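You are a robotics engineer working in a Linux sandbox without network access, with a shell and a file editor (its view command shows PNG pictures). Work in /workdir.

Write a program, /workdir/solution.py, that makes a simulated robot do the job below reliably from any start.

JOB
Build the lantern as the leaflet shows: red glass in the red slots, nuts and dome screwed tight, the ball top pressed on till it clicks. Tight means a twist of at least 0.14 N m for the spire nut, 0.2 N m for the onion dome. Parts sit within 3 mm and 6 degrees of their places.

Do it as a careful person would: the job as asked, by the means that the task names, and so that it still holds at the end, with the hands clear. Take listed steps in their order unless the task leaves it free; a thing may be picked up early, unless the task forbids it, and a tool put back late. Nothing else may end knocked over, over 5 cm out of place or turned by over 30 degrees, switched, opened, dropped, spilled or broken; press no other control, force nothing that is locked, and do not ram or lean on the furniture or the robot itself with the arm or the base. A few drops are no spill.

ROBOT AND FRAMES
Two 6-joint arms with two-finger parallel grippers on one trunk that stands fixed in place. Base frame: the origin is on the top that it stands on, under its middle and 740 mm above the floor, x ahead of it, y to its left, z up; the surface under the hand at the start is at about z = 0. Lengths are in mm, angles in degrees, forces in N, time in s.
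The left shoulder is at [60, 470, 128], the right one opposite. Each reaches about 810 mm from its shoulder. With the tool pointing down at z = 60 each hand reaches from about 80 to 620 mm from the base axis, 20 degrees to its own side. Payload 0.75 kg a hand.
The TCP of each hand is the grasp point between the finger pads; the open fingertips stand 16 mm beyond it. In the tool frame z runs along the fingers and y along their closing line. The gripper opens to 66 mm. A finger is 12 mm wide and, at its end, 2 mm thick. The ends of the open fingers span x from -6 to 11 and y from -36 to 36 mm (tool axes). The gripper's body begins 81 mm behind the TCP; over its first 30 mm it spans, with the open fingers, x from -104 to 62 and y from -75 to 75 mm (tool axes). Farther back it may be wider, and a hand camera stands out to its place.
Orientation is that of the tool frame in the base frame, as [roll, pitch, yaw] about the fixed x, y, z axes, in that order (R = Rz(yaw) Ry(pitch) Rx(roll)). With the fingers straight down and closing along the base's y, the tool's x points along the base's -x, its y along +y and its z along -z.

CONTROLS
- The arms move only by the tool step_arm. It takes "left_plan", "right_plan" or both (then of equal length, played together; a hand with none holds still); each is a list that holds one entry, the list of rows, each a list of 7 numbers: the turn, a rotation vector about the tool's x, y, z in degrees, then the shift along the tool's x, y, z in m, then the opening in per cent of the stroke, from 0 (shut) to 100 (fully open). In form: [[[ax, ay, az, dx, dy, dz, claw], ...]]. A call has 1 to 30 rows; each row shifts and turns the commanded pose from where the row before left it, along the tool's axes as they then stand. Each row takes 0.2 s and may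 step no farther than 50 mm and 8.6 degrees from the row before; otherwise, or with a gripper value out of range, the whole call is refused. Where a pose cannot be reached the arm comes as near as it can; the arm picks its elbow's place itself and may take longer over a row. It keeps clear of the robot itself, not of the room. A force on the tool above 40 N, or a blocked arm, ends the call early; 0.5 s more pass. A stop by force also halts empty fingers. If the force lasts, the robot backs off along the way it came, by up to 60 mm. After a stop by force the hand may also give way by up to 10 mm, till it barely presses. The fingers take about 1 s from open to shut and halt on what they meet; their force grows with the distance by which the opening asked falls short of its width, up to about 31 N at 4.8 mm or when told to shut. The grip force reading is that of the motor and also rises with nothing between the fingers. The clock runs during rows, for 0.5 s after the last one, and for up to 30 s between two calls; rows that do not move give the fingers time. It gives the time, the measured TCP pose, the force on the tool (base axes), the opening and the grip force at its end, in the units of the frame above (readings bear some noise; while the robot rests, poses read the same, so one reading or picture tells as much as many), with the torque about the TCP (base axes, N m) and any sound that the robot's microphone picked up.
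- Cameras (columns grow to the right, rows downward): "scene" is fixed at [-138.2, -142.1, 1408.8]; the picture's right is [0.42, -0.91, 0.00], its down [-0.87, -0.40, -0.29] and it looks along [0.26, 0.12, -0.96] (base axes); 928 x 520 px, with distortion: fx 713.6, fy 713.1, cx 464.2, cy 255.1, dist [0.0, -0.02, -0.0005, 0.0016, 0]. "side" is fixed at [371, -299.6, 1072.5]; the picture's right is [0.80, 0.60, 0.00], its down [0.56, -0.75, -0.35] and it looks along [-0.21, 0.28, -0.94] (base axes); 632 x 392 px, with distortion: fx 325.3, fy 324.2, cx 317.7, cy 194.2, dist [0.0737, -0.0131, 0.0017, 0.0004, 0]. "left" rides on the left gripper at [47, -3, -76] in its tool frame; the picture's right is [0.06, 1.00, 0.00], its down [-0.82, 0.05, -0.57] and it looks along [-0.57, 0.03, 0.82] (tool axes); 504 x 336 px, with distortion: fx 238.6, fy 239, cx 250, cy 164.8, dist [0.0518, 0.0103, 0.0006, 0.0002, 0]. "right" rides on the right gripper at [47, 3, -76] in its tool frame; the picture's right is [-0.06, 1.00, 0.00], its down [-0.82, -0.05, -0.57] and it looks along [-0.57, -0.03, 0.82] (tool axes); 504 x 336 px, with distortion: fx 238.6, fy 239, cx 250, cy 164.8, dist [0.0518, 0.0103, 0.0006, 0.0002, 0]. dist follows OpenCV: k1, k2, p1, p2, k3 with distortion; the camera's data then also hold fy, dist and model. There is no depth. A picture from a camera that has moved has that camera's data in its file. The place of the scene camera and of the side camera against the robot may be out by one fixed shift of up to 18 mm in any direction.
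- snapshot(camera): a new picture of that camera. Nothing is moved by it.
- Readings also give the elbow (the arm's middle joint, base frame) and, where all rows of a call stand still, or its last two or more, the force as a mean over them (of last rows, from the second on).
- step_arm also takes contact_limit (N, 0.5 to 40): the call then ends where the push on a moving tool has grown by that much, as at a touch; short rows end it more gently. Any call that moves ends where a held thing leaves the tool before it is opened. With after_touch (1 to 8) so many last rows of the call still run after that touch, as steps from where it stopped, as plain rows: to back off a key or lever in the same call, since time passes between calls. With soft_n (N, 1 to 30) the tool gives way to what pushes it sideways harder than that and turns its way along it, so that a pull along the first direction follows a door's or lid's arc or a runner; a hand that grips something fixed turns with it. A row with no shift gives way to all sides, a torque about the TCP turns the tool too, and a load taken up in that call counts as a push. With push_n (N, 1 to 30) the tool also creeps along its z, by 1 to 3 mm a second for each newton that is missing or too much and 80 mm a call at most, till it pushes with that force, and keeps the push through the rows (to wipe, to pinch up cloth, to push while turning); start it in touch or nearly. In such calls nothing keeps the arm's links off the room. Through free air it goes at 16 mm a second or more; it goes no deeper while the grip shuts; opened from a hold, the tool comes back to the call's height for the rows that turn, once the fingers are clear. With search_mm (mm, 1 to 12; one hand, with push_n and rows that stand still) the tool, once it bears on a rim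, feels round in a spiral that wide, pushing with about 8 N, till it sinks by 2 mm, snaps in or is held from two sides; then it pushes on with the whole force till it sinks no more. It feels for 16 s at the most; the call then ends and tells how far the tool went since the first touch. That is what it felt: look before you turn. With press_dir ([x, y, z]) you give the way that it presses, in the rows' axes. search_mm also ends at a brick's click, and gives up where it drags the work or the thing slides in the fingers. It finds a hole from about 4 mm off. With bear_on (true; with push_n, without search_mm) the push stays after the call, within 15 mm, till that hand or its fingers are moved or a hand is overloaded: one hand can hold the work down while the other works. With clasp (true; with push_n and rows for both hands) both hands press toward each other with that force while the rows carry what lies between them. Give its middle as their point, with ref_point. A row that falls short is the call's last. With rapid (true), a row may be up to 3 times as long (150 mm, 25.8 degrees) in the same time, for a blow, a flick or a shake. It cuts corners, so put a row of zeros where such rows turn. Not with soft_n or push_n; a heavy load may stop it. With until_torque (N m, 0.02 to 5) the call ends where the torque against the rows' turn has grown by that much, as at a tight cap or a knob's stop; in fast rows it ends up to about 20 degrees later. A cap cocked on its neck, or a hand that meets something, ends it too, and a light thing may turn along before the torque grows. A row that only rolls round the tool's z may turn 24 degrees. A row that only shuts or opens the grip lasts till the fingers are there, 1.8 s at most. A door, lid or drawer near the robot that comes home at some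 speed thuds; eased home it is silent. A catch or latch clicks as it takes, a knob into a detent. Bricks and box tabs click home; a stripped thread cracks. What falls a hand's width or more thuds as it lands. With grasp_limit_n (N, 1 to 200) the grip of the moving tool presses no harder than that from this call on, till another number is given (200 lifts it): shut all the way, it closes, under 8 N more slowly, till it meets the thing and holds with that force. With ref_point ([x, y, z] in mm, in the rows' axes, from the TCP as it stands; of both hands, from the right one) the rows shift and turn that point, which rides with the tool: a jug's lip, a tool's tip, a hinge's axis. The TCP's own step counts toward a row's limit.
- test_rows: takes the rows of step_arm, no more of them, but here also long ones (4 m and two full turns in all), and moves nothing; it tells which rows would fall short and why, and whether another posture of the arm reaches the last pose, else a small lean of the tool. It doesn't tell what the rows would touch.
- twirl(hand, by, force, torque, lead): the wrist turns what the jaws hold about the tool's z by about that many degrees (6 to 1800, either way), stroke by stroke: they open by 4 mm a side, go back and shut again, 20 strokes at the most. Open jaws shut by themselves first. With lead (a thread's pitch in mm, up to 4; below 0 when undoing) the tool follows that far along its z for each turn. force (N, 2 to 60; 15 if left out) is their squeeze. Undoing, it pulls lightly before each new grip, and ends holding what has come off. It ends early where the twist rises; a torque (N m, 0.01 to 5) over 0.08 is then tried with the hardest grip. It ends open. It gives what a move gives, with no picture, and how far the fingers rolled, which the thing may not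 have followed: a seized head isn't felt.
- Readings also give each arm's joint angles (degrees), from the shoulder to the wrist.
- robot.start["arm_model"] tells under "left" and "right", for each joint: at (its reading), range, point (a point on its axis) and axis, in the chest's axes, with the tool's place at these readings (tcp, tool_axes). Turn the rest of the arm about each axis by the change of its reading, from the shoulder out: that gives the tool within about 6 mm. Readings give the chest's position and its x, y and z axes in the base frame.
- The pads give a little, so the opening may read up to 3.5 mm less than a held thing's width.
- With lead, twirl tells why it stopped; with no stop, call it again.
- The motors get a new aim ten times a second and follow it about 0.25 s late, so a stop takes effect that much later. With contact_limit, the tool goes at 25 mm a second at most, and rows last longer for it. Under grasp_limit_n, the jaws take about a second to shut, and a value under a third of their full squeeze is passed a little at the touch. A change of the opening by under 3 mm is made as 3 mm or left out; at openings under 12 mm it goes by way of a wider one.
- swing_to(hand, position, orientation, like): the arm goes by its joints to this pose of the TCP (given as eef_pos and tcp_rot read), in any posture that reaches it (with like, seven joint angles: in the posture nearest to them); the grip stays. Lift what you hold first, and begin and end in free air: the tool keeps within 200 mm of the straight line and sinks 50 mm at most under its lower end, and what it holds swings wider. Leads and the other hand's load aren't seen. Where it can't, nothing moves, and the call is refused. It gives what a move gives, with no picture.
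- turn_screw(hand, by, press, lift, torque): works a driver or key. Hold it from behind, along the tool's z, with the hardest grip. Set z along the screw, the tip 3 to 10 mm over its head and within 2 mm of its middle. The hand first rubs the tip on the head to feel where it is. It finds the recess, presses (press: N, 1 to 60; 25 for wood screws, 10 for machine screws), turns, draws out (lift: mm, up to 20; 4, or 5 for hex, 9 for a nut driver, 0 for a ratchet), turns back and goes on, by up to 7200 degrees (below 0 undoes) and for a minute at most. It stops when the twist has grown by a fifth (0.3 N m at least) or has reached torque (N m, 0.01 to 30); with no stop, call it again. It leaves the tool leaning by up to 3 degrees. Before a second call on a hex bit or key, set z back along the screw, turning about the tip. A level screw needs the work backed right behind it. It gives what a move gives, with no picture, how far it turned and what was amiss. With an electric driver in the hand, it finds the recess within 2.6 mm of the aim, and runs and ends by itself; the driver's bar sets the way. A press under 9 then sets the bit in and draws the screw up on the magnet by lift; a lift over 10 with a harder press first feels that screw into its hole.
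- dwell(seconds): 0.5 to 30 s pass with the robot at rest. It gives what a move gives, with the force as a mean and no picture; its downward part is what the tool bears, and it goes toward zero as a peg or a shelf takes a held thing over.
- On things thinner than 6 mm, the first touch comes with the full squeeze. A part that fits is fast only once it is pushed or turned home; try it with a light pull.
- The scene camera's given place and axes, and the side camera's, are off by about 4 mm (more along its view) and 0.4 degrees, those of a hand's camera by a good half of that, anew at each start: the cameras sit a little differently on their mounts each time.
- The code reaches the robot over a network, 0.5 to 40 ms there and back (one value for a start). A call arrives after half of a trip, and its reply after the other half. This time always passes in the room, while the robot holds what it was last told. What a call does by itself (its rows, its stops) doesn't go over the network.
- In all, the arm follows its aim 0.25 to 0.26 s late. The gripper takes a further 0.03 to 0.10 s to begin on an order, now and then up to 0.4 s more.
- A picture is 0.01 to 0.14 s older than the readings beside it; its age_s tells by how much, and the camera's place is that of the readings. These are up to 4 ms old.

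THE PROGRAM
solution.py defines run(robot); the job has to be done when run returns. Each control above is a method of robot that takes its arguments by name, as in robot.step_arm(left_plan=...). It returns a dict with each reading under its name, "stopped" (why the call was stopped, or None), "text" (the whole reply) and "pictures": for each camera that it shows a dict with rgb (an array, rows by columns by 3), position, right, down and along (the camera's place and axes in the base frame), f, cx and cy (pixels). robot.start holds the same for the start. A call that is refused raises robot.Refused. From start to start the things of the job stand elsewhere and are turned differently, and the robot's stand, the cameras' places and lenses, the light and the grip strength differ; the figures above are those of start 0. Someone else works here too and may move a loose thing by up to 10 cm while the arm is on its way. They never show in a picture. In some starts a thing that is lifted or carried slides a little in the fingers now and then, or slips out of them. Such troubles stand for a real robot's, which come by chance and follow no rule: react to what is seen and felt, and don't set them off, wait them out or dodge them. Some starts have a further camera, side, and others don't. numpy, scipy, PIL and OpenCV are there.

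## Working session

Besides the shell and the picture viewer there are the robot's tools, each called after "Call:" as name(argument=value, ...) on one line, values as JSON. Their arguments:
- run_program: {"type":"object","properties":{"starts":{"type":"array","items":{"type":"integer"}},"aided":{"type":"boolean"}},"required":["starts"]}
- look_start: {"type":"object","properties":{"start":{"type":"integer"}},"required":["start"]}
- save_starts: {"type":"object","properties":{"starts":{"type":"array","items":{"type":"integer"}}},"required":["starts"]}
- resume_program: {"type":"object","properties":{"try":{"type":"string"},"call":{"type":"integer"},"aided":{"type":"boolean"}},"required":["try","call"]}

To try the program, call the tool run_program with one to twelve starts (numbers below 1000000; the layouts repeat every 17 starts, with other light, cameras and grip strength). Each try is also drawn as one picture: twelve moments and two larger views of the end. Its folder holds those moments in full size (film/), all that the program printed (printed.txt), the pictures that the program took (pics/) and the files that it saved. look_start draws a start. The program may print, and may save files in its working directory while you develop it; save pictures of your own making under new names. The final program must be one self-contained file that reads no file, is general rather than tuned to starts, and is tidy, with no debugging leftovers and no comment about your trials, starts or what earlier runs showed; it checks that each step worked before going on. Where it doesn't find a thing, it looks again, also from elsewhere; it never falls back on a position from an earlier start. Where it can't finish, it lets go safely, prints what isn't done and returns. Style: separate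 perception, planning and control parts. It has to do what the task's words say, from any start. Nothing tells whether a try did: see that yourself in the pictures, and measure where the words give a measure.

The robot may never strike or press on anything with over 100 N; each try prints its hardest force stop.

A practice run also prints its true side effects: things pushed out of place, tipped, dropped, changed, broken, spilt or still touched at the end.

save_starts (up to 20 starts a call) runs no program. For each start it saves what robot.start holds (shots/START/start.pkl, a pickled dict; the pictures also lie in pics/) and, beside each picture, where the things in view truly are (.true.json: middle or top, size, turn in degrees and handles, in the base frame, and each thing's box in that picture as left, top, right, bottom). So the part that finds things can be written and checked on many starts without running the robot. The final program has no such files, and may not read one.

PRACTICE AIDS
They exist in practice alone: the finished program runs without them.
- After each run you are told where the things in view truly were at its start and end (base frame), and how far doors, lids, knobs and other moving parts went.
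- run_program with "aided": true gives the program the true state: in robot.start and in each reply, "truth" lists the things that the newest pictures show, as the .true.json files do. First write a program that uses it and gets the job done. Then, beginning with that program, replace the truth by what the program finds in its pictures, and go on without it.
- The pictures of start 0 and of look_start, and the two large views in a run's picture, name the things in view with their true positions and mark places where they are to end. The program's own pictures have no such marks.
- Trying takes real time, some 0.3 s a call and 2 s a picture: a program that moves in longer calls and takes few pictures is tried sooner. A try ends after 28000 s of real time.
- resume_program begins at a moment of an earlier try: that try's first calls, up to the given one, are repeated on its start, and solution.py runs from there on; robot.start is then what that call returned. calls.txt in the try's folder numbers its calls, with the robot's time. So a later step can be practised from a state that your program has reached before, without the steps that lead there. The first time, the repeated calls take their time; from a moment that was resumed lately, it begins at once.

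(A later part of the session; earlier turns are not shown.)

```bash
cd /workdir && ls && wc -l src/*.py && ls dev && cat dev/build.py && cat dev/trace.py
```

```text
dev
pics
runs
shots
solution.py
src
start0
   255 src/a_geometry.py
   128 src/b_parts.py
   192 src/c_tracker.py
   260 src/d_world.py
   309 src/e_search.py
   399 src/f_planner.py
   211 src/g_control.py
   293 src/h_lookout.py
   248 src/i_handling.py
   119 src/j_fastening.py
   203 src/z_job.py
  2617 total
an1.py
an2.py
ba0.py
build.py
drop.py
ed.py
fake.py
kin0.py
lib.py
mkresume.py
mont.py
names.py
plansim.py
state.py
t1.py
t10.py
t11.py
t12.py
t13.py
t14.py
t15.py
t16.py
t17.py
t18.py
t19.py
t2.py
t20.py
t21.py
t22.py
t23.py
t24.py
t25.py
t26.py
t27.py
t28.py
t29.py
t3.py
t30.py
t31.py
t32.py
t33.py
t34.py
t35.py
t36.py
t37.py
t38.py
t39.py
t4.py
t40.py
t41.py
t42.py
t43.py
t44.py
t45.py
t46.py
t47.py
t48.py
t49.py
t5.py
t6.py
t7.py
t8.py
t9.py
top.py
tr.sh
trace.py
x1.py
x2.py
x3.py
x4.py
x5.py
x6.py
x7.py
xc.py
zoom.py
import glob,sys
files=sorted(glob.glob('/workdir/src/[a-y]_*.py'))+[sys.argv[1] if len(sys.argv)>1 else '/workdir/src/z_job.py']
for extra in sys.argv[2:]: files.append(extra)
open('/workdir/solution.py','w').write('\n'.join(open(f).read().rstrip('\n')+'\n' for f in files))


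# ---- development tracing ----
import pickle, time as _time
np.set_printoptions(linewidth=220,suppress=True,precision=2)
_T={'t':0,'n':0,'pic':0,'robot':None,'log':[],'views':[]}
def _fmt(a):
    if isinstance(a,(float,np.floating)): return f'{a:.2f}'
    return str(a).replace('np.float64','').replace('np.float32','')
cv2.setNumThreads(1)
_F=open('trace.txt','w'); _print=print
def trace(*a): _print(f"[{_T['n']} {_T['t']:.0f}s]",*map(_fmt,a),file=_F,flush=True)
def print(*a): trace('PRINT',*a)
def _draw(world,view,items,name):
    pic=view.picture; s=2
    im=cv2.resize(cv2.LUT(np.ascontiguousarray(pic.rgb[...,::-1]),(255*(np.arange(256)/255)**.8).astype(np.uint8)),None,fx=s,fy=s)
    for sh,T,others,col in items:
        for p in Outline(pic,sh,T,others).pixels: cv2.circle(im,tuple(((p+.5)*s*16-8).astype(int)),10,col,-1,cv2.LINE_AA,4)
    cv2.imwrite(name,im,[cv2.IMWRITE_JPEG_QUALITY,85])
def trace_fit(world,view,thing,fit,which=()):
    E=world.relative(thing,view.hand.camera,view); n=getattr(view,'n',0)
    if fit is None: trace('fit',n,thing.kind.name,None)
    else: trace('fit',n,thing.kind.name,'match',fit.match,'n',fit.count,'cost',fit.cost,'d',to_twist(inverse(E)@fit.T),*(['LOOSE'] if which and not which[0] else []))
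    o=world.in_view(view,[thing])
    _draw(world,view,[(thing.kind.shape,E,o,(255,0,255))]+([(thing.kind.shape,fit.T,o,(0,255,0))] if fit else []),f"f{n:04d}_{thing.kind.name.replace(' ','_')}.jpg")
def _truth(kind,p):
    key={'socket':'socket','candle':'short candle','column':'lantern column','panel':' panel','roof':'roof','nut':'nut','dome':'onion','ball':'ball','base':'lantern base','column rack':'column board','panel rack':'panel rack','leaflet':'leaflet'}[kind.name]
    ts=[t for t in _T.get('truth',[]) if key in t['name']]
    if not ts: return ''
    t=min(ts,key=lambda t:np.linalg.norm(np.array(t['centre'])-p)); return f"TRUE {t['name']} {t['centre']} yaw {t['yaw']} tilt {t['tilt']} z {t['foot_top_z']}"
def trace_survey(job):
    W=job.world
    for t in W.things:
        if t.parent is None: p=carry(W.pose(t),t.kind.shape.centre); trace('FOUND',t.kind.name,t.lost,p,heading(W.pose(t)[:,0]),W.pose(t)[2,2])
    for h in W.hands.values(): trace(h.side,W.x[h.index],W.x[h.camera.index])
    trace('walls',W.far_wall,W.right_wall,'reds',job.red_slots,[W.things.index(p) for p in job.red_panels]); save_state(job.lookout,'found')
def trace_done(job,part):
    W=job.world; p=carry(W.pose(part),part.kind.shape.centre); n=sum(t.fitted for t in W.things)
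    trace('DONE',n,part.kind.name,p,_truth(part.kind,p)); save_state(job.lookout,f'done{n}')
def trace_hunt(W,thing,score,match,shares):
    T=W.pose(thing); p=carry(T,thing.kind.shape.centre)
    trace('HUNTED',thing.kind.name,score,'match',match,'shares',[s and round(float(s),2) for s in shares],p,'tilt',np.arccos(T[2,2])/RAD,'head',heading(T[:,2]),_truth(thing.kind,p))
def trace_trouble(job,part,failure):
    W=job.world; p=carry(W.pose(part),part.kind.shape.centre)
    import traceback; trace('TROUBLE',failure,p,[f.name for f in traceback.extract_tb(failure.__traceback__)][2:],_truth(part.kind,p)); save_state(job.lookout,f"trouble{_T['n']}")
_jinit=Job.__init__
def _jinit2(self,robot): _jinit(self,robot); _T['job']=self
Job.__init__=_jinit2
_init=Lookout.__init__
def _init2(self,robot): _init(self,robot); _T['L']=self
Lookout.__init__=_init2
_travel=Arm.travel
def _travel2(self,T,*a,**k):
    try: return _travel(self,T,*a,**k)
    except Failure as e:
        save_state(_T['L'],f"noway{_T['n']}",T=T,side=self.side); raise
Arm.travel=_travel2
_view=Arm.view
def _view2(self):
    v=_view(self); v.n=_T['n']; _T['views'].append((v.n,self.side,[(v.joints[h],v.widths[h]) for h in self.world.hands.values()])); return v
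Arm.view=_view2
class _Spy:
    def __init__(s,r): s._r=r; s.start=r.start; s.Refused=r.Refused
    def __getattr__(s,name):
        f=getattr(s._r,name)
        def g(**k):
            o=f(**k); _T['n']+=1; _T['t']=o.get('t',_T['t']); _T['last']=o
            if name!='snapshot': _T['log'].append((_T['n'],name,k,{a:b for a,b in o.items() if a not in('pictures','truth')}))
            if 'truth' in o: _T['truth']=o['truth']
            odd=[l for l in o['text'].split('\n') if l.split(':')[0] not in _KEYS and 'mean force' not in l and 'joints allow' not in l and 'stops so far' not in l] if name!='snapshot' else []
            if odd: trace('REPLY',name,' | '.join(odd))
            return o
        return g
_KEYS={'t','chest position','chest axes'}|{h+'_'+k for h in('left','right') for k in('eef_pos','tcp_rot','force','wrist_torque','gripper_width','grip_force','joint angles','elbow')}
_run=run
def run(robot):
    t0=_time.time()
    try: _run(_Spy(robot))
    except Exception:
        import traceback; print(''.join(traceback.format_exc().splitlines(True)[-12:]))
    finally:
        if 'L' in _T: save_state(_T['L'],'end')
        pickle.dump(_T['log'],open('log.pkl','wb')); pickle.dump(_T['views'],open('views.pkl','wb')); import resource; trace('real',_time.time()-t0,'cpu',_time.process_time(),'MB',resource.getrusage(0).ru_maxrss//1024)
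        L=open('trace.txt').read().split('\n'); _print('troubles',sum('TROUBLE' in l for l in L),'|',L[-4][:100],'|',L[-2])
```

```bash
cd /workdir && cat src/z_job.py
```

```text
# ======================================================================================
# The job
# ======================================================================================

class Job:
    """The steps of the leaflet, and what to do when one of them goes wrong."""

    TRIES = 12

    def __init__(self, robot):
        self.lookout = Lookout(robot)
        self.world = self.lookout.world
        self.handler = Handler(self.lookout)
        self.fastener = Fastener(self.handler)
        self.base, self.leaflet = self.world.add(BASE), self.world.add(LEAFLET)
        self.racks = [self.world.add(COLUMN_RACK), self.world.add(PANEL_RACK)]
        for rack, kind, yaw, entry, sigmas in zip(self.racks, (COLUMN, PANEL), (0, 60), (PEG, 10),
                                                  ((1, 1, 0.2, 0.5, 0.5, 0), (1, 0.5, 0.3, 2.5, 0.3, 1))):
            for k in range(6):
                part = self.world.add(kind)
                self.world.put(part, rack, rack_place(k, yaw), sigmas)
                part.place = Place(rack, part.rest, entry)
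        for kind in (ROOF, SOCKET, CANDLE, DOME, BALL, NUT, NUT, NUT):
            self.world.add(kind)
        self.red_slots, self.red_panels = [], []

    def parts(self, kind):
        return [thing for thing in self.world.things if thing.kind is kind]

    def survey(self):
        """Calibrates the hands on the base, finds everything and tells the colours."""
        lookout, world = self.lookout, self.world
        views, close = lookout.find_first(self.base, self.leaflet)
        world.far_wall, world.right_wall = table_edges(world, views)
        self.red_slots = red_slots(world, close, self.base)
        lookout.find(lookout.discover(views + close))
        self.red_panels = red_panels(world, views + close, self.parts(PANEL))
        trace_survey(self)

    def steps(self):
        """The leaflet's steps: like parts, and the places that they go to."""
        base, (roof,), (dome,) = self.base, self.parts(ROOF), self.parts(DOME)
        rods = [Place(base, rod_place(k, PLATE_TOP), (SHORT_ROD if k % 2 else LONG_ROD) - PLATE_TOP) for k in range(6)]
        slots = [Place(base, slot_place(k), SLOT_TOP - PLATE_TOP, polar(12, 60 * k + 30)) for k in range(6)]
        return [
            (self.parts(SOCKET), [Place(base, planar(0, 0, 0, PLATE_TOP), 6)]),
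            (self.parts(CANDLE), [Place(base, planar(0, 0, 0, PLATE_TOP + 11), 17)]),
            (self.parts(COLUMN), rods),
            (self.red_panels, [slots[k] for k in self.red_slots]),
            ([p for p in self.parts(PANEL) if p not in self.red_panels], [slots[k] for k in range(6) if k not in self.red_slots]),
            ([roof], [Place(base, planar(0, 0, 0, COLUMN_TOP), LONG_ROD - COLUMN_TOP)]),
            (self.parts(NUT), [Place(base, rod_place(k, ROOF_TOP), LONG_ROD - ROOF_TOP, stop=5.2) for k in (0, 2, 4)]),
            ([dome], [Place(roof, planar(0, 0, 0, DOME_SEAT), NECK_TOP - DOME_SEAT, stop=2.3)]),
            (self.parts(BALL), [Place(dome, planar(0, 0, 0, SHOULDER), SPIKE_TOP - SHOULDER, stop=1.3)]),
        ]

    def build(self):
        steps = self.steps()
        nuts, rods = next(step for step in steps if step[0][0].kind is NUT)
        for parts, places in steps:
            if parts[0].kind is COLUMN:
                self.stand_up([nut for nut in nuts if np.linalg.norm(self.world.relative(nut, self.base)[:2, 3]) < 150], rods[0])
            if parts[0].kind is ROOF:
                self.stand_up(nuts, rods[0])
            self.fit_all(parts, places)

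    def stand_up(self, nuts, goal):
        """Stands nuts up before the lantern takes the room for it; those that can't be reached yet have to wait."""
        for nut in nuts:
            try:
                self.work_on(nut, goal, [], lambda: not nut.lost and is_upright(self.world.pose(nut)))
            except NoRoute as failure:
                print(failure)

    def fit_all(self, parts, places):
        """Fits like parts to like places, first those that are far from the nearer arm; the others serve as stations."""
        def distance(T, hand):
            return np.linalg.norm(T[:3, 3] - hand.kinematics.shoulder)

        near, far = sorted(self.world.hands.values(), key=lambda hand: sum(distance(self.world.pose(p), hand) for p in parts))
        free = [place for place in places if not any(part.fitted and part.place.same_as(place) for part in parts)]
        free.sort(key=lambda place: -distance(place.pose(self.world), near))
        while free:
            loose = sorted((part for part in parts if not part.fitted), key=lambda part: distance(self.world.pose(part), far))
            held = [part for part in loose if isinstance(part.parent, Hand)]
            for goal, part in itertools.product(free, held or loose):
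                try:
                    self.work_on(part, goal, [place for place in free if place is not goal], lambda: part.fitted)
                except NoRoute as failure:
                    print(failure)
                    if part.place not in free:
                        continue
                    part.fitted = True
                free.remove(part.place)
                trace_done(self, part)
                break
            else:
                raise DeadEnd(f"no {parts[0].kind.name} can be brought to its place")

    def plan(self, part, goal, others):
        move = plan_next(self.world, part, goal, others)
        if move is None:
            raise NoRoute(f"no arm can bring this {part.kind.name} to that place")
        trace("move", part.kind.name, move.hand.side, move.cost, "tilt", np.arctan2(np.hypot(*move.hold[:2, 2]), -move.hold[2, 2]) / RAD, "grip", move.grip.height, move.grip.width, move.grip.beyond, "direct", move.place is goal, (self.world.pose(move.place.host) @ move.seat)[:3, 3])
        return move

    def work_on(self, part, goal, others, done):
        """Moves a part on towards its goal till done() holds, recovering from what goes wrong."""
        move, source, trouble = None, part.place, None
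        for _ in range(self.TRIES):
            try:
                if trouble:
                    self.recover(part, move, source, trouble)
                trouble = None
                if done():
                    return
                if part.place is not goal and (part.place or not isinstance(part.parent, Hand)):
                    move, source = self.plan(part, goal, others), part.place
                self.carry_out(part, move, goal)
            except Failure as failure:
                print(f"Trouble: {failure}.")
                trace_trouble(self, part, failure)
                trouble = failure
        raise DeadEnd(f"the {part.kind.name} can't be fitted")

    def carry_out(self, part, move, goal):
        """Does what is left to do of a move."""
        handler = self.handler
        arm = self.lookout.use(handler.arm_of(move.hand))
        if part.place is not move.place:
            if part.parent is not arm.hand:
                handler.take(arm, part, move)
            if move.place.holder:
                handler.offer(arm, part, move)
                return
            handler.insert(arm, part, move)
            handler.note_placed(part, move)
            if not move.place.stop:
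                handler.let_go(arm, part)
                handler.check_placed(arm, part)
        if move.place.stop:
            self.fastener.fasten(arm, part, move)
        part.fitted = move.place is goal

    def recover(self, part, move, source, failure):
        """Draws the hand back and finds out where things are; a part may have stayed on or fallen onto one of its places."""
        arm, foot = self.handler.arm_of(move.hand), self.world.pose(part)[:3, 3]
        missing = failure.thing if isinstance(failure, Missing) else None
        in_hand = isinstance(part.parent, Hand)
        held = in_hand and self.handler.holds(self.handler.arm_of(part.parent), part.grip)
        near = [place for place in (move.place, source)
                if place and place.host and np.hypot(*(place.pose(self.world)[:2, 3] - foot[:2])) < 25]
        if arm.opening == 0 and not (held and part.parent is arm.hand):
            arm.release(move.grip)
        arm.rise(max([HOVER] + [place.pose(self.world)[2, 3] + place.entry + 25 - foot[2] for place in near if held]))
        if not held and (in_hand or missing is part):
            self.find_part(part, near)
        elif missing not in (None, part) and not self.lookout.confirm(missing):
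            self.lookout.find([self.world.lose(missing)])
        self.lookout.find()

    def find_part(self, part, places):
        """Looks for a part on some places, whose rack may have been moved, and then on the table."""
        world, lookout, last = self.world, self.lookout, self.world.pose(part)
        for place in places:
            world.lose(part)
            root = next(thing for thing in lineage(place.host) if thing.parent is None)
            moved = root is not self.base and not lookout.confirm(root)
            views = None if moved else lookout.views_of(part.kind.shape, place.pose(world))
            world.put(part, place.host, lifted(place.rest, place.stop / 2), (1, 1, 2, 1, 1, 0.5))
            if moved:
                lookout.find([world.lose(root)])
            if lookout.confirm(part, views):
                part.place = place
                return
        world.put(part, None, last, np.zeros(6))
        lookout.find([world.lose(part)])

    def clear_hands(self):
        """Sets down whatever is still held, and parks the arms."""
        for arm in self.lookout.arms:
            for part in self.world.children(arm.hand):
                self.handler.set_down(self.lookout.use(arm), part)
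            if arm.opening == 0:
                arm.release(PANEL.grip)
                arm.rise(HOVER)
        for arm in self.lookout.arms:
            self.lookout.park(arm)

    def undone(self):
        return [thing.kind.name for thing in self.world.things if thing.kind.grip and not thing.fitted]


def run(robot):
    job = Job(robot)
    for stage in ((job.survey, job.build), (job.clear_hands,)):
        try:
            for step in stage:
                step()
        except (Failure, DeadEnd, robot.Refused) as failure:
            print(f"Stopped: {failure}.")
    print("Not fitted: " + ", ".join(job.undone()) if job.undone() else "The lantern is built.")
```

```bash
cd /workdir && cat src/a_geometry.py src/b_parts.py
```

```text
"""Builds the candle lantern with two arms and their hand cameras.

Lengths are in mm and angles in degrees. A pose is a 4 x 4 matrix; a twist is a shift (3)
followed by a rotation vector (3).
"""
import copy
import itertools
from functools import cached_property, lru_cache

import cv2
import numpy as np
from scipy.spatial import ConvexHull, cKDTree
from scipy.spatial.transform import Rotation

RAD = np.pi / 180


# ======================================================================================
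# Geometry
# ======================================================================================

def pose(shift=(0, 0, 0), rotation=None):
    T = np.eye(4)
    T[:3, 3] = shift
    if rotation is not None:
        T[:3, :3] = rotation
    return T


def turn(axis, angle):
    """The pose that turns about the axis 0 (x), 1 (y) or 2 (z)."""
    T = np.eye(4)
    i, j = (axis + 1) % 3, (axis + 2) % 3
    T[i, i] = T[j, j] = np.cos(angle * RAD)
    T[j, i] = np.sin(angle * RAD)
    T[i, j] = -T[j, i]
    return T


def planar(x, y, yaw=0.0, z=0.0):
    return pose((x, y, z)) @ turn(2, yaw)


def inverse(T):
    return pose(-T[:3, :3].T @ T[:3, 3], T[:3, :3].T)


def carry(T, points):
    return np.asarray(points, float) @ T[:3, :3].T + T[:3, 3]


def from_twist(twist):
    return pose(twist[:3], cv2.Rodrigues(np.asarray(twist[3:], float) * RAD)[0])


def to_twist(T):
    return np.r_[T[:3, 3], Rotation.from_matrix(T[:3, :3]).as_rotvec(degrees=True)]


def adjoint(T):
    """The matrix that takes a twist about the frame T to the same twist about the frame that T is given in."""
    A = np.kron(np.eye(2), T[:3, :3])
    A[:3, 3:] = np.cross(T[:3, 3], T[:3, :3].T).T * RAD
    return A


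def unit(v):
    return v / (np.linalg.norm(v, axis=-1, keepdims=True) + 1e-12)


def heading(v):
    return np.arctan2(v[1], v[0]) / RAD


def wrap(angle, period=360.0):
    return (angle + period / 2) % period - period / 2


def angle_between(a, b):
    return np.arccos(np.clip(unit(a) @ unit(b), -1, 1)) / RAD


def polar(radius, angle, z=0.0):
    return np.array([radius * np.cos(angle * RAD), radius * np.sin(angle * RAD), z])


def lifted(T, height):
    return pose((0, 0, height)) @ T


class Block:
    """A convex solid with flat faces, given by its corners."""

    def __init__(self, corners, weight=1.0):
        self.corners = np.asarray(corners, float)
        self.weight = weight
        hull = ConvexHull(self.corners)
        self.planes = np.unique(hull.equations.round(5), axis=0)
        self.triangles = self.corners[hull.simplices]
        self.edges = []
        for face, neighbours in enumerate(hull.neighbors):
            for k, other in enumerate(neighbours):
                n1, n2 = hull.equations[face, :3], hull.equations[other, :3]
                if other > face and n1 @ n2 < 0.99:
                    a, b = self.corners[np.delete(hull.simplices[face], k)]
                    self.edges.append((a, b, n1, n2))

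    def moved(self, T):
        return Block(carry(T, self.corners), self.weight)

    def surface(self, spacing):
        points = []
        for a, b, c in self.triangles:
            steps = np.linspace(0, 1, 2 + int(np.linalg.norm([b - a, c - b, a - c], axis=1).max() / spacing))
            u, v = np.meshgrid(steps, steps)
            points.append(a + np.outer(u[u + v < 1.001], b - a) + np.outer(v[u + v < 1.001], c - a))
        return np.vstack(points)

    def edge_samples(self, eye, pitch):
        """Rows of point, tangent, outward direction and outline flag, for the edges seen from the eye."""
        rows = []
        for a, b, n1, n2 in self.edges:
            front1, front2 = n1 @ (eye - a) > 0, n2 @ (eye - a) > 0
            if front1 or front2:
                rows.append(line_samples(a, b, n1 + n2, front1 != front2, eye, pitch))
        return rows


class Lathe:
    """A turned solid about an upright axis; the profile (radius, z) runs up the outside."""

    def __init__(self, profile, at=(0, 0, 0), weight=1.0):
        self.profile = np.asarray(profile, float)
        self.at = np.asarray(at, float)
        self.weight = weight
        step = np.diff(self.profile, axis=0)
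        self.normals = unit(np.c_[step[:, 1], -step[:, 0]])
        self.cones = np.array([[*self.at[:2], a[1] + self.at[2], b[1] + self.at[2], a[0], (b[0] - a[0]) / (b[1] - a[1])]
                               for a, b in zip(self.profile, self.profile[1:]) if b[1] > a[1]])

    def moved(self, T):
        return Lathe(self.profile, carry(T, self.at), self.weight)

    def surface(self, spacing):
        rings = [ring for a, b in zip(self.profile, self.profile[1:])
                 for ring in np.linspace(a, b, 2 + int(np.linalg.norm(b - a) / spacing))]
        return self.at + [polar(r, angle, z) for r, z in rings
                          for angle in np.linspace(0, 360, 5 + int(2 * np.pi * r / spacing))]

    def edge_samples(self, eye, pitch):
        rows = []
        for x, y, z0, z1, r0, slope in self.cones:
            away = eye[:2] - (x, y)
            cosine = (r0 + slope * (eye[2] - z0)) / (np.hypot(*away) + 1e-9)
            for side in (-1, 1) if abs(cosine) < 1 else ():
                out = polar(1, heading(away) + side * np.arccos(cosine) / RAD)
                a, b = (x, y, z0) + r0 * out, (x, y, z1) + (r0 + slope * (z1 - z0)) * out
                rows.append(line_samples(a, b, out - (0, 0, slope), True, eye, pitch))
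        for (r, z), n1, n2 in zip(self.profile[1:], self.normals, self.normals[1:]):
            centre = self.at + (0, 0, z)
            count = max(8, int(2 * np.pi * r / (pitch * np.linalg.norm(eye - centre))))
            angles = np.arange(count) * 2 * np.pi / count
            out = np.c_[np.cos(angles), np.sin(angles), np.zeros(count)]
            points = centre + r * out
            normals = [n[0] * out + (0, 0, n[1]) for n in (n1, n2)]
            front1, front2 = [np.sum(n * (eye - points), axis=1) > 0 for n in normals]
            outline = front1 != front2
            tangents = np.c_[-out[:, 1], out[:, 0], out[:, 2]]
            rows.append(np.c_[points, tangents, normals[0] + normals[1], outline][outline | (front1 & (n1 @ n2 < 0.75))])
        return rows


def line_samples(a, b, outward, outline, eye, pitch):
    count = int(np.linalg.norm(unit(a - eye) - unit(b - eye)) / pitch + 0.6)
    points = a + (b - a) * ((np.arange(count) + 0.5) / max(count, 1))[:, None]
    return np.c_[points, np.tile([*unit(b - a), *outward, outline], (count, 1))]


def box(xs, ys, zs, weight=1.0):
    return Block(list(itertools.product(xs, ys, zs)), weight)


def hexagon(radius, zs, weight=1.0):
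    return Block([polar(radius, 60 * k, z) for k in range(6) for z in zs], weight)


class Shape:
    """A rigid set of solids."""

    def __init__(self, solids):
        self.solids = list(solids)
        blocks = [s.planes for s in self.solids if isinstance(s, Block)]
        self.planes = np.vstack(blocks + [np.zeros((0, 4))])
        self.first_plane = np.cumsum([0] + [len(b) for b in blocks])[:-1]
        self.cones = np.vstack([s.cones for s in self.solids if isinstance(s, Lathe)] + [np.zeros((0, 6))])
        corners = [s.corners for s in self.solids if isinstance(s, Block)]
        corners += [[(x + r, y + r, z1), (x - r, y - r, z0)]
                    for x, y, z0, z1, r0, k in self.cones for r in [max(r0, r0 + k * (z1 - z0))]]
        low, high = np.vstack(corners).min(axis=0), np.vstack(corners).max(axis=0)
        self.low, self.high = low, high
        self.centre, self.radius = (low + high) / 2, np.linalg.norm(high - low) / 2

    @cached_property
    def cloud(self):
        """Points spread over the surface."""
        spacing = np.clip((self.radius / 60) ** 2, 3, 20)
        points = np.vstack([solid.surface(spacing) for solid in self.solids])
        return points[np.unique((points / spacing).round(), axis=0, return_index=True)[1]]

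    def contains(self, points):
        inside = np.zeros(len(points), bool)
        if len(self.planes):
            depths = points @ self.planes[:, :3].T + self.planes[:, 3]
            inside |= (np.maximum.reduceat(depths, self.first_plane, axis=1) <= 0).any(axis=1)
        for x, y, z0, z1, r0, slope in self.cones:
            z = points[:, 2]
            inside |= (z >= z0) & (z <= z1) & (np.hypot(points[:, 0] - x, points[:, 1] - y) <= r0 + slope * (z - z0))
        return inside

    def hit(self, eye, ends, reach=1.0, shrink=0.0):
        """Which of the rays from the eye through the ends meet a solid within reach times their length."""
        result, rays = np.zeros(len(ends), bool), ends - eye + 1e-9
        lengths, to_centre = np.sqrt(np.einsum("ij,ij->i", rays, rays)), self.centre - eye
        along = np.clip(rays @ to_centre / lengths, 0, reach * lengths)
        gaps = to_centre @ to_centre - along * (2 * rays @ to_centre / lengths - along)
        near = np.flatnonzero(gaps < (self.radius - min(shrink, 0)) ** 2)
        for first in range(0, len(near), 1000):
            result[near[first:first + 1000]] = self.meets(eye, rays[near[first:first + 1000]], reach, shrink)
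        return result

    def meets(self, eye, d, reach, shrink):
        met = np.zeros(len(d), bool)
        if len(self.planes):
            rate = d @ self.planes[:, :3].T
            t = -(self.planes[:, :3] @ eye + self.planes[:, 3] + shrink) / rate
            enter = np.maximum.reduceat(np.where(rate < 0, t, 0), self.first_plane, axis=1)
            leave = np.minimum.reduceat(np.where(rate > 0, t, reach), self.first_plane, axis=1)
            met |= (np.maximum(enter, 0) < np.minimum(leave, reach)).any(axis=1)
        if len(self.cones):
            x, y, z0, z1, r0, slope = self.cones.T
            dx, dy, dz = d.T[:, :, None]
            ta, tb = (z0 + shrink / 4 - eye[2]) / dz, (z1 - shrink / 4 - eye[2]) / dz
            enter, leave = np.maximum(np.minimum(ta, tb), 0), np.minimum(np.maximum(ta, tb), reach)
            ox, oy, r = eye[0] - x, eye[1] - y, r0 - shrink + slope * (eye[2] - z0)
            a = dx * dx + dy * dy - (slope * dz) ** 2
            b = ox * dx + oy * dy - r * slope * dz
            c = ox * ox + oy * oy - r * r
            nearest = np.clip(-b / np.maximum(a, 1e-9), enter, np.maximum(enter, leave))
            met |= ((enter < leave) & ((a * nearest + 2 * b) * nearest + c < 0)).any(axis=1)
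        return met

    def edge_samples(self, eye, pitch):
        rows = [np.c_[r, np.full(len(r), s.weight)] for s in self.solids if s.weight for r in s.edge_samples(eye, pitch)]
        return np.vstack(rows + [np.zeros((0, 11))])


# ======================================================================================
# The kit and the gripper
# ======================================================================================

PLATE_TOP, SLOT_TOP, COLUMN_TOP, ROOF_TOP = 16.0, 26.0, 112.0, 116.0
LONG_ROD, SHORT_ROD = 125.6, 91.4
DRUM_TOP, DOME_SEAT, NECK_TOP = 20.4, 23.0, 29.4
SHOULDER, SPIKE_TOP = 47.8, 55.6
ROD_CIRCLE = 62.25
SLOT_CIRCLE = ROD_CIRCLE * np.cos(30 * RAD)
RACK_TOP, RACK_PITCH, PEG = 12.0, 50.0, 20.0
FULL_OPENING, FINGERTIP, PAD_MIDDLE = 66.0, 16.0, 3.0
OVER_SHORT_PARTS, OVER_LONG_PARTS = 62.0, 115.0


class Grip:
    """A way to take a part.

    height: where the pads cross its axis. width: its width there. beyond: how far the fingertips go past that point.
    yaws: the turns about its axis at which it can be taken. play: how much wider the fingers open for it.
    centred: whether it has to lie on the tool's axis, to be screwed, rather than in the middle of the pads.
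    aside: how far beside its axis a flat part is taken.
    """

    def __init__(self, height, width, beyond, yaws=range(0, 360, 15), play=22.0, centred=False, aside=0.0):
        self.height, self.width, self.beyond, self.yaws, self.centred, self.aside = height, width, beyond, yaws, centred, aside
        self.opening, self.release = min(width + play, FULL_OPENING), min(width + 12, FULL_OPENING)

    def pose(self, yaw=0.0, tilt=0.0):
        """The tool in the frame of the part; it tilts about the fingers' closing line."""
        middle = 0 if self.centred and tilt == 0 else PAD_MIDDLE
        return (planar(0, 0, yaw, self.height) @ pose((self.aside, 0, 0)) @ turn(1, 180 - tilt)
                @ pose((-middle, 0, self.beyond - FINGERTIP)))


class Kind:
    """A kind of thing.

    period: the turn about its axis after which it looks the same; 0 for a round thing.
    lying: the height of its axis when it lies on its side.
    spare_grips: grips at its top for where the usual one has no room.
    low_grips: for a long part, the grips that leave its top free for the other hand.
    """

    def __init__(self, name, solids, period=0, grip=None, lying=None, spare_grips=(), low_grips=()):
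        self.name, self.shape, self.period, self.grip, self.lying = name, Shape(solids), period, grip, lying
        self.spare_grips, self.low_grips, self.is_long = spare_grips, low_grips, bool(low_grips)


def rod_place(k, z=0.0):
    """The place of a rod on the base; the even ones are long."""
    return turn(2, 60 * k) @ pose((ROD_CIRCLE, 0, z))


def slot_place(k):
    return turn(2, 60 * k + 30) @ planar(SLOT_CIRCLE, 0, 90, PLATE_TOP)


def rack_place(k, yaw=0.0):
    return planar(RACK_PITCH * (k - 2.5), 0, yaw, RACK_TOP)


def slot_walls(T, gap):
    return [box((-20, 20), (side * gap, side * 4), (0, SLOT_TOP - PLATE_TOP), 0.6).moved(T) for side in (-1, 1)]


def base_solids():
    solids = [hexagon(85.6, (0, 8.5)), hexagon(80, (8.5, PLATE_TOP)),
              Lathe([(0, 16), (4.3, 16), (4.3, 21), (0, 21)], weight=0.2)]
    for k in range(6):
        top = SHORT_ROD if k % 2 else LONG_ROD
        solids.append(Lathe([(0, 16), (2.65, 16), (2.65, top - 0.7), (2, top), (0, top)]).moved(rod_place(k)))
        solids += slot_walls(slot_place(k), 2.4)
    return solids


def column_solid():
    half = [(3.1, 10), (3.1, 1.5), (4.4, 0), (8, 0), (8, 7.5), (6.2, 11.5), (6.2, 37.5), (8, 45)]
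    return Lathe(half + [(r, COLUMN_TOP - PLATE_TOP - z) for r, z in half[::-1]])


def roof_solids():
    holes = [Lathe([(3.51, 3.99), (3.51, 4), (3.5, 4), (3.5, 0)]).moved(rod_place(k)) for k in (0, 2, 4)]
    return [hexagon(80.2, (0, 4)), Lathe([(0, 4), (27.8, 4), (27.8, DRUM_TOP), (0, DRUM_TOP)]),
            Lathe([(25.3, DRUM_TOP), (25.3, NECK_TOP), (0, NECK_TOP)], weight=0),
            Lathe([(23.11, NECK_TOP - 0.01), (23.11, NECK_TOP), (23.1, NECK_TOP), (23.1, 0)])] + holes


BASE = Kind("base", base_solids(), 120)
LEAFLET = Kind("leaflet", [Block([(x, y, z) for x, z in ((-85, 0), (85, 0), (70, 270)) for y in (-210, 210)]),
                           box((-85, 110), (-212, 212), (0, 4))], 360)
COLUMN_RACK = Kind("column rack", [box((-150, 150), (-24.8, 24.8), (0, RACK_TOP))]
                   + [Lathe([(0, 0), (2.4, 0), (2.4, PEG), (0, PEG)], weight=0).moved(rack_place(k)) for k in range(6)], 180)
PANEL_RACK = Kind("panel rack", [box((-150, 150), (-35, 35), (0, RACK_TOP))]
                  + [wall for k in range(6) for wall in slot_walls(rack_place(k, 60), 2.9)], 180)
SOCKET = Kind("socket", [Lathe([(0, 0), (18, 0), (18, 2.8), (15.4, 7.6), (15.4, 27.5), (12.4, 27.5), (12.4, 12)])],
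              grip=Grip(23, 30.6, 6))
CANDLE = Kind("candle", [Lathe([(0, 0), (10.9, 0), (10.9, 48), (0, 48)])], grip=Grip(39, 22, 7), lying=10.9)
COLUMN = Kind("column", [column_solid()], grip=Grip(91, 16, 7), lying=8, spare_grips=[Grip(91, 16, 7, play=10)],
              low_grips=[Grip(height, 12.6, 6, play=play) for play in (20, 10) for height in (30, 19)])
PANEL = Kind("panel", [Block([(side * x, y, z) for side in (-1, 1) for y in (-1.2, 1.2)
                              for x, z in ((20.3, 0), (22.3, 2), (22.3, 92), (20.3, 94))])], 180, Grip(83, 2.4, 9, (0, 180)), 1.2,
             spare_grips=[Grip(83, 2.4, 9, (0, 180), 14, aside=aside) for aside in (0, -11, 11, -17, 17)],
             low_grips=[Grip(40, 2.4, -8, (0, 180))] + [Grip(height, 44.6, 5, (90, 270), play)
                                                        for play in (18, 8) for height in (44, 28, 12)])
ROOF = Kind("roof", roof_solids(), 120, Grip(13, 56.4, 7))
NUT = Kind("nut", [Lathe([(0, 0), (9.5, 0), (9.5, 12), (4.3, 15.6), (5.8, 17.6), (6.55, 20.4), (5.7, 23.3), (0.5, 27),
                          (0, 27)])], grip=Grip(8, 19, 5, centred=True), lying=9.5)
DOME = Kind("dome", [Lathe([(0, 0), (29.3, 0), (29.3, 8.6), (29.9, 14), (28.7, 20.1), (25.1, 27), (17.3, 34), (10.1, 40.8),
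                            (7, SHOULDER), (2.1, SHOULDER), (2.1, SPIKE_TOP), (0, SPIKE_TOP)])],
            grip=Grip(12, 59, 8, centred=True))
BALL = Kind("ball", [Lathe([(0, 0), (6.8, 0)] + [(10 * np.cos(a * RAD), 12 + 10 * np.sin(a * RAD))
                                                 for a in range(-45, 91, 15)])], grip=Grip(12, 20, 7))


def finger_solids(side):
    """One finger with the gripper shut, in the tool frame."""
    blade = [(x, y, FINGERTIP) for x in (-2, 8) for y in (0, 2)] + [(x, y, -50) for x in (-23, 20) for y in (3, 36)]
    knuckle = itertools.product((-23, 32), (2, 30), (-81, -52))
    return [Block(np.array(list(points)) * (1, side, 1), weight) for points, weight in ((blade, 1), (knuckle, 0))]


FINGERS = {side: Shape(finger_solids(side)) for side in (-1, 1)}
HAND_BODY = Shape([box((-25, 35), (-75, 75), (-111, -81)), box((30, 63), (-22, 22), (-111, -70)),
                   box((-109, -25), (-23, 23), (-130, -94)), box((-40, 45), (-38, 38), (-220, -104))])
POLE = Shape([Lathe([(0, 0), (54, 0), (54, 50), (32, 70), (32, 600), (0, 600)])])
ARM_FOOT = Shape([Lathe([(0, 0), (108, 0), (108, 22), (70, 24), (70, 170), (0, 170)])])
```

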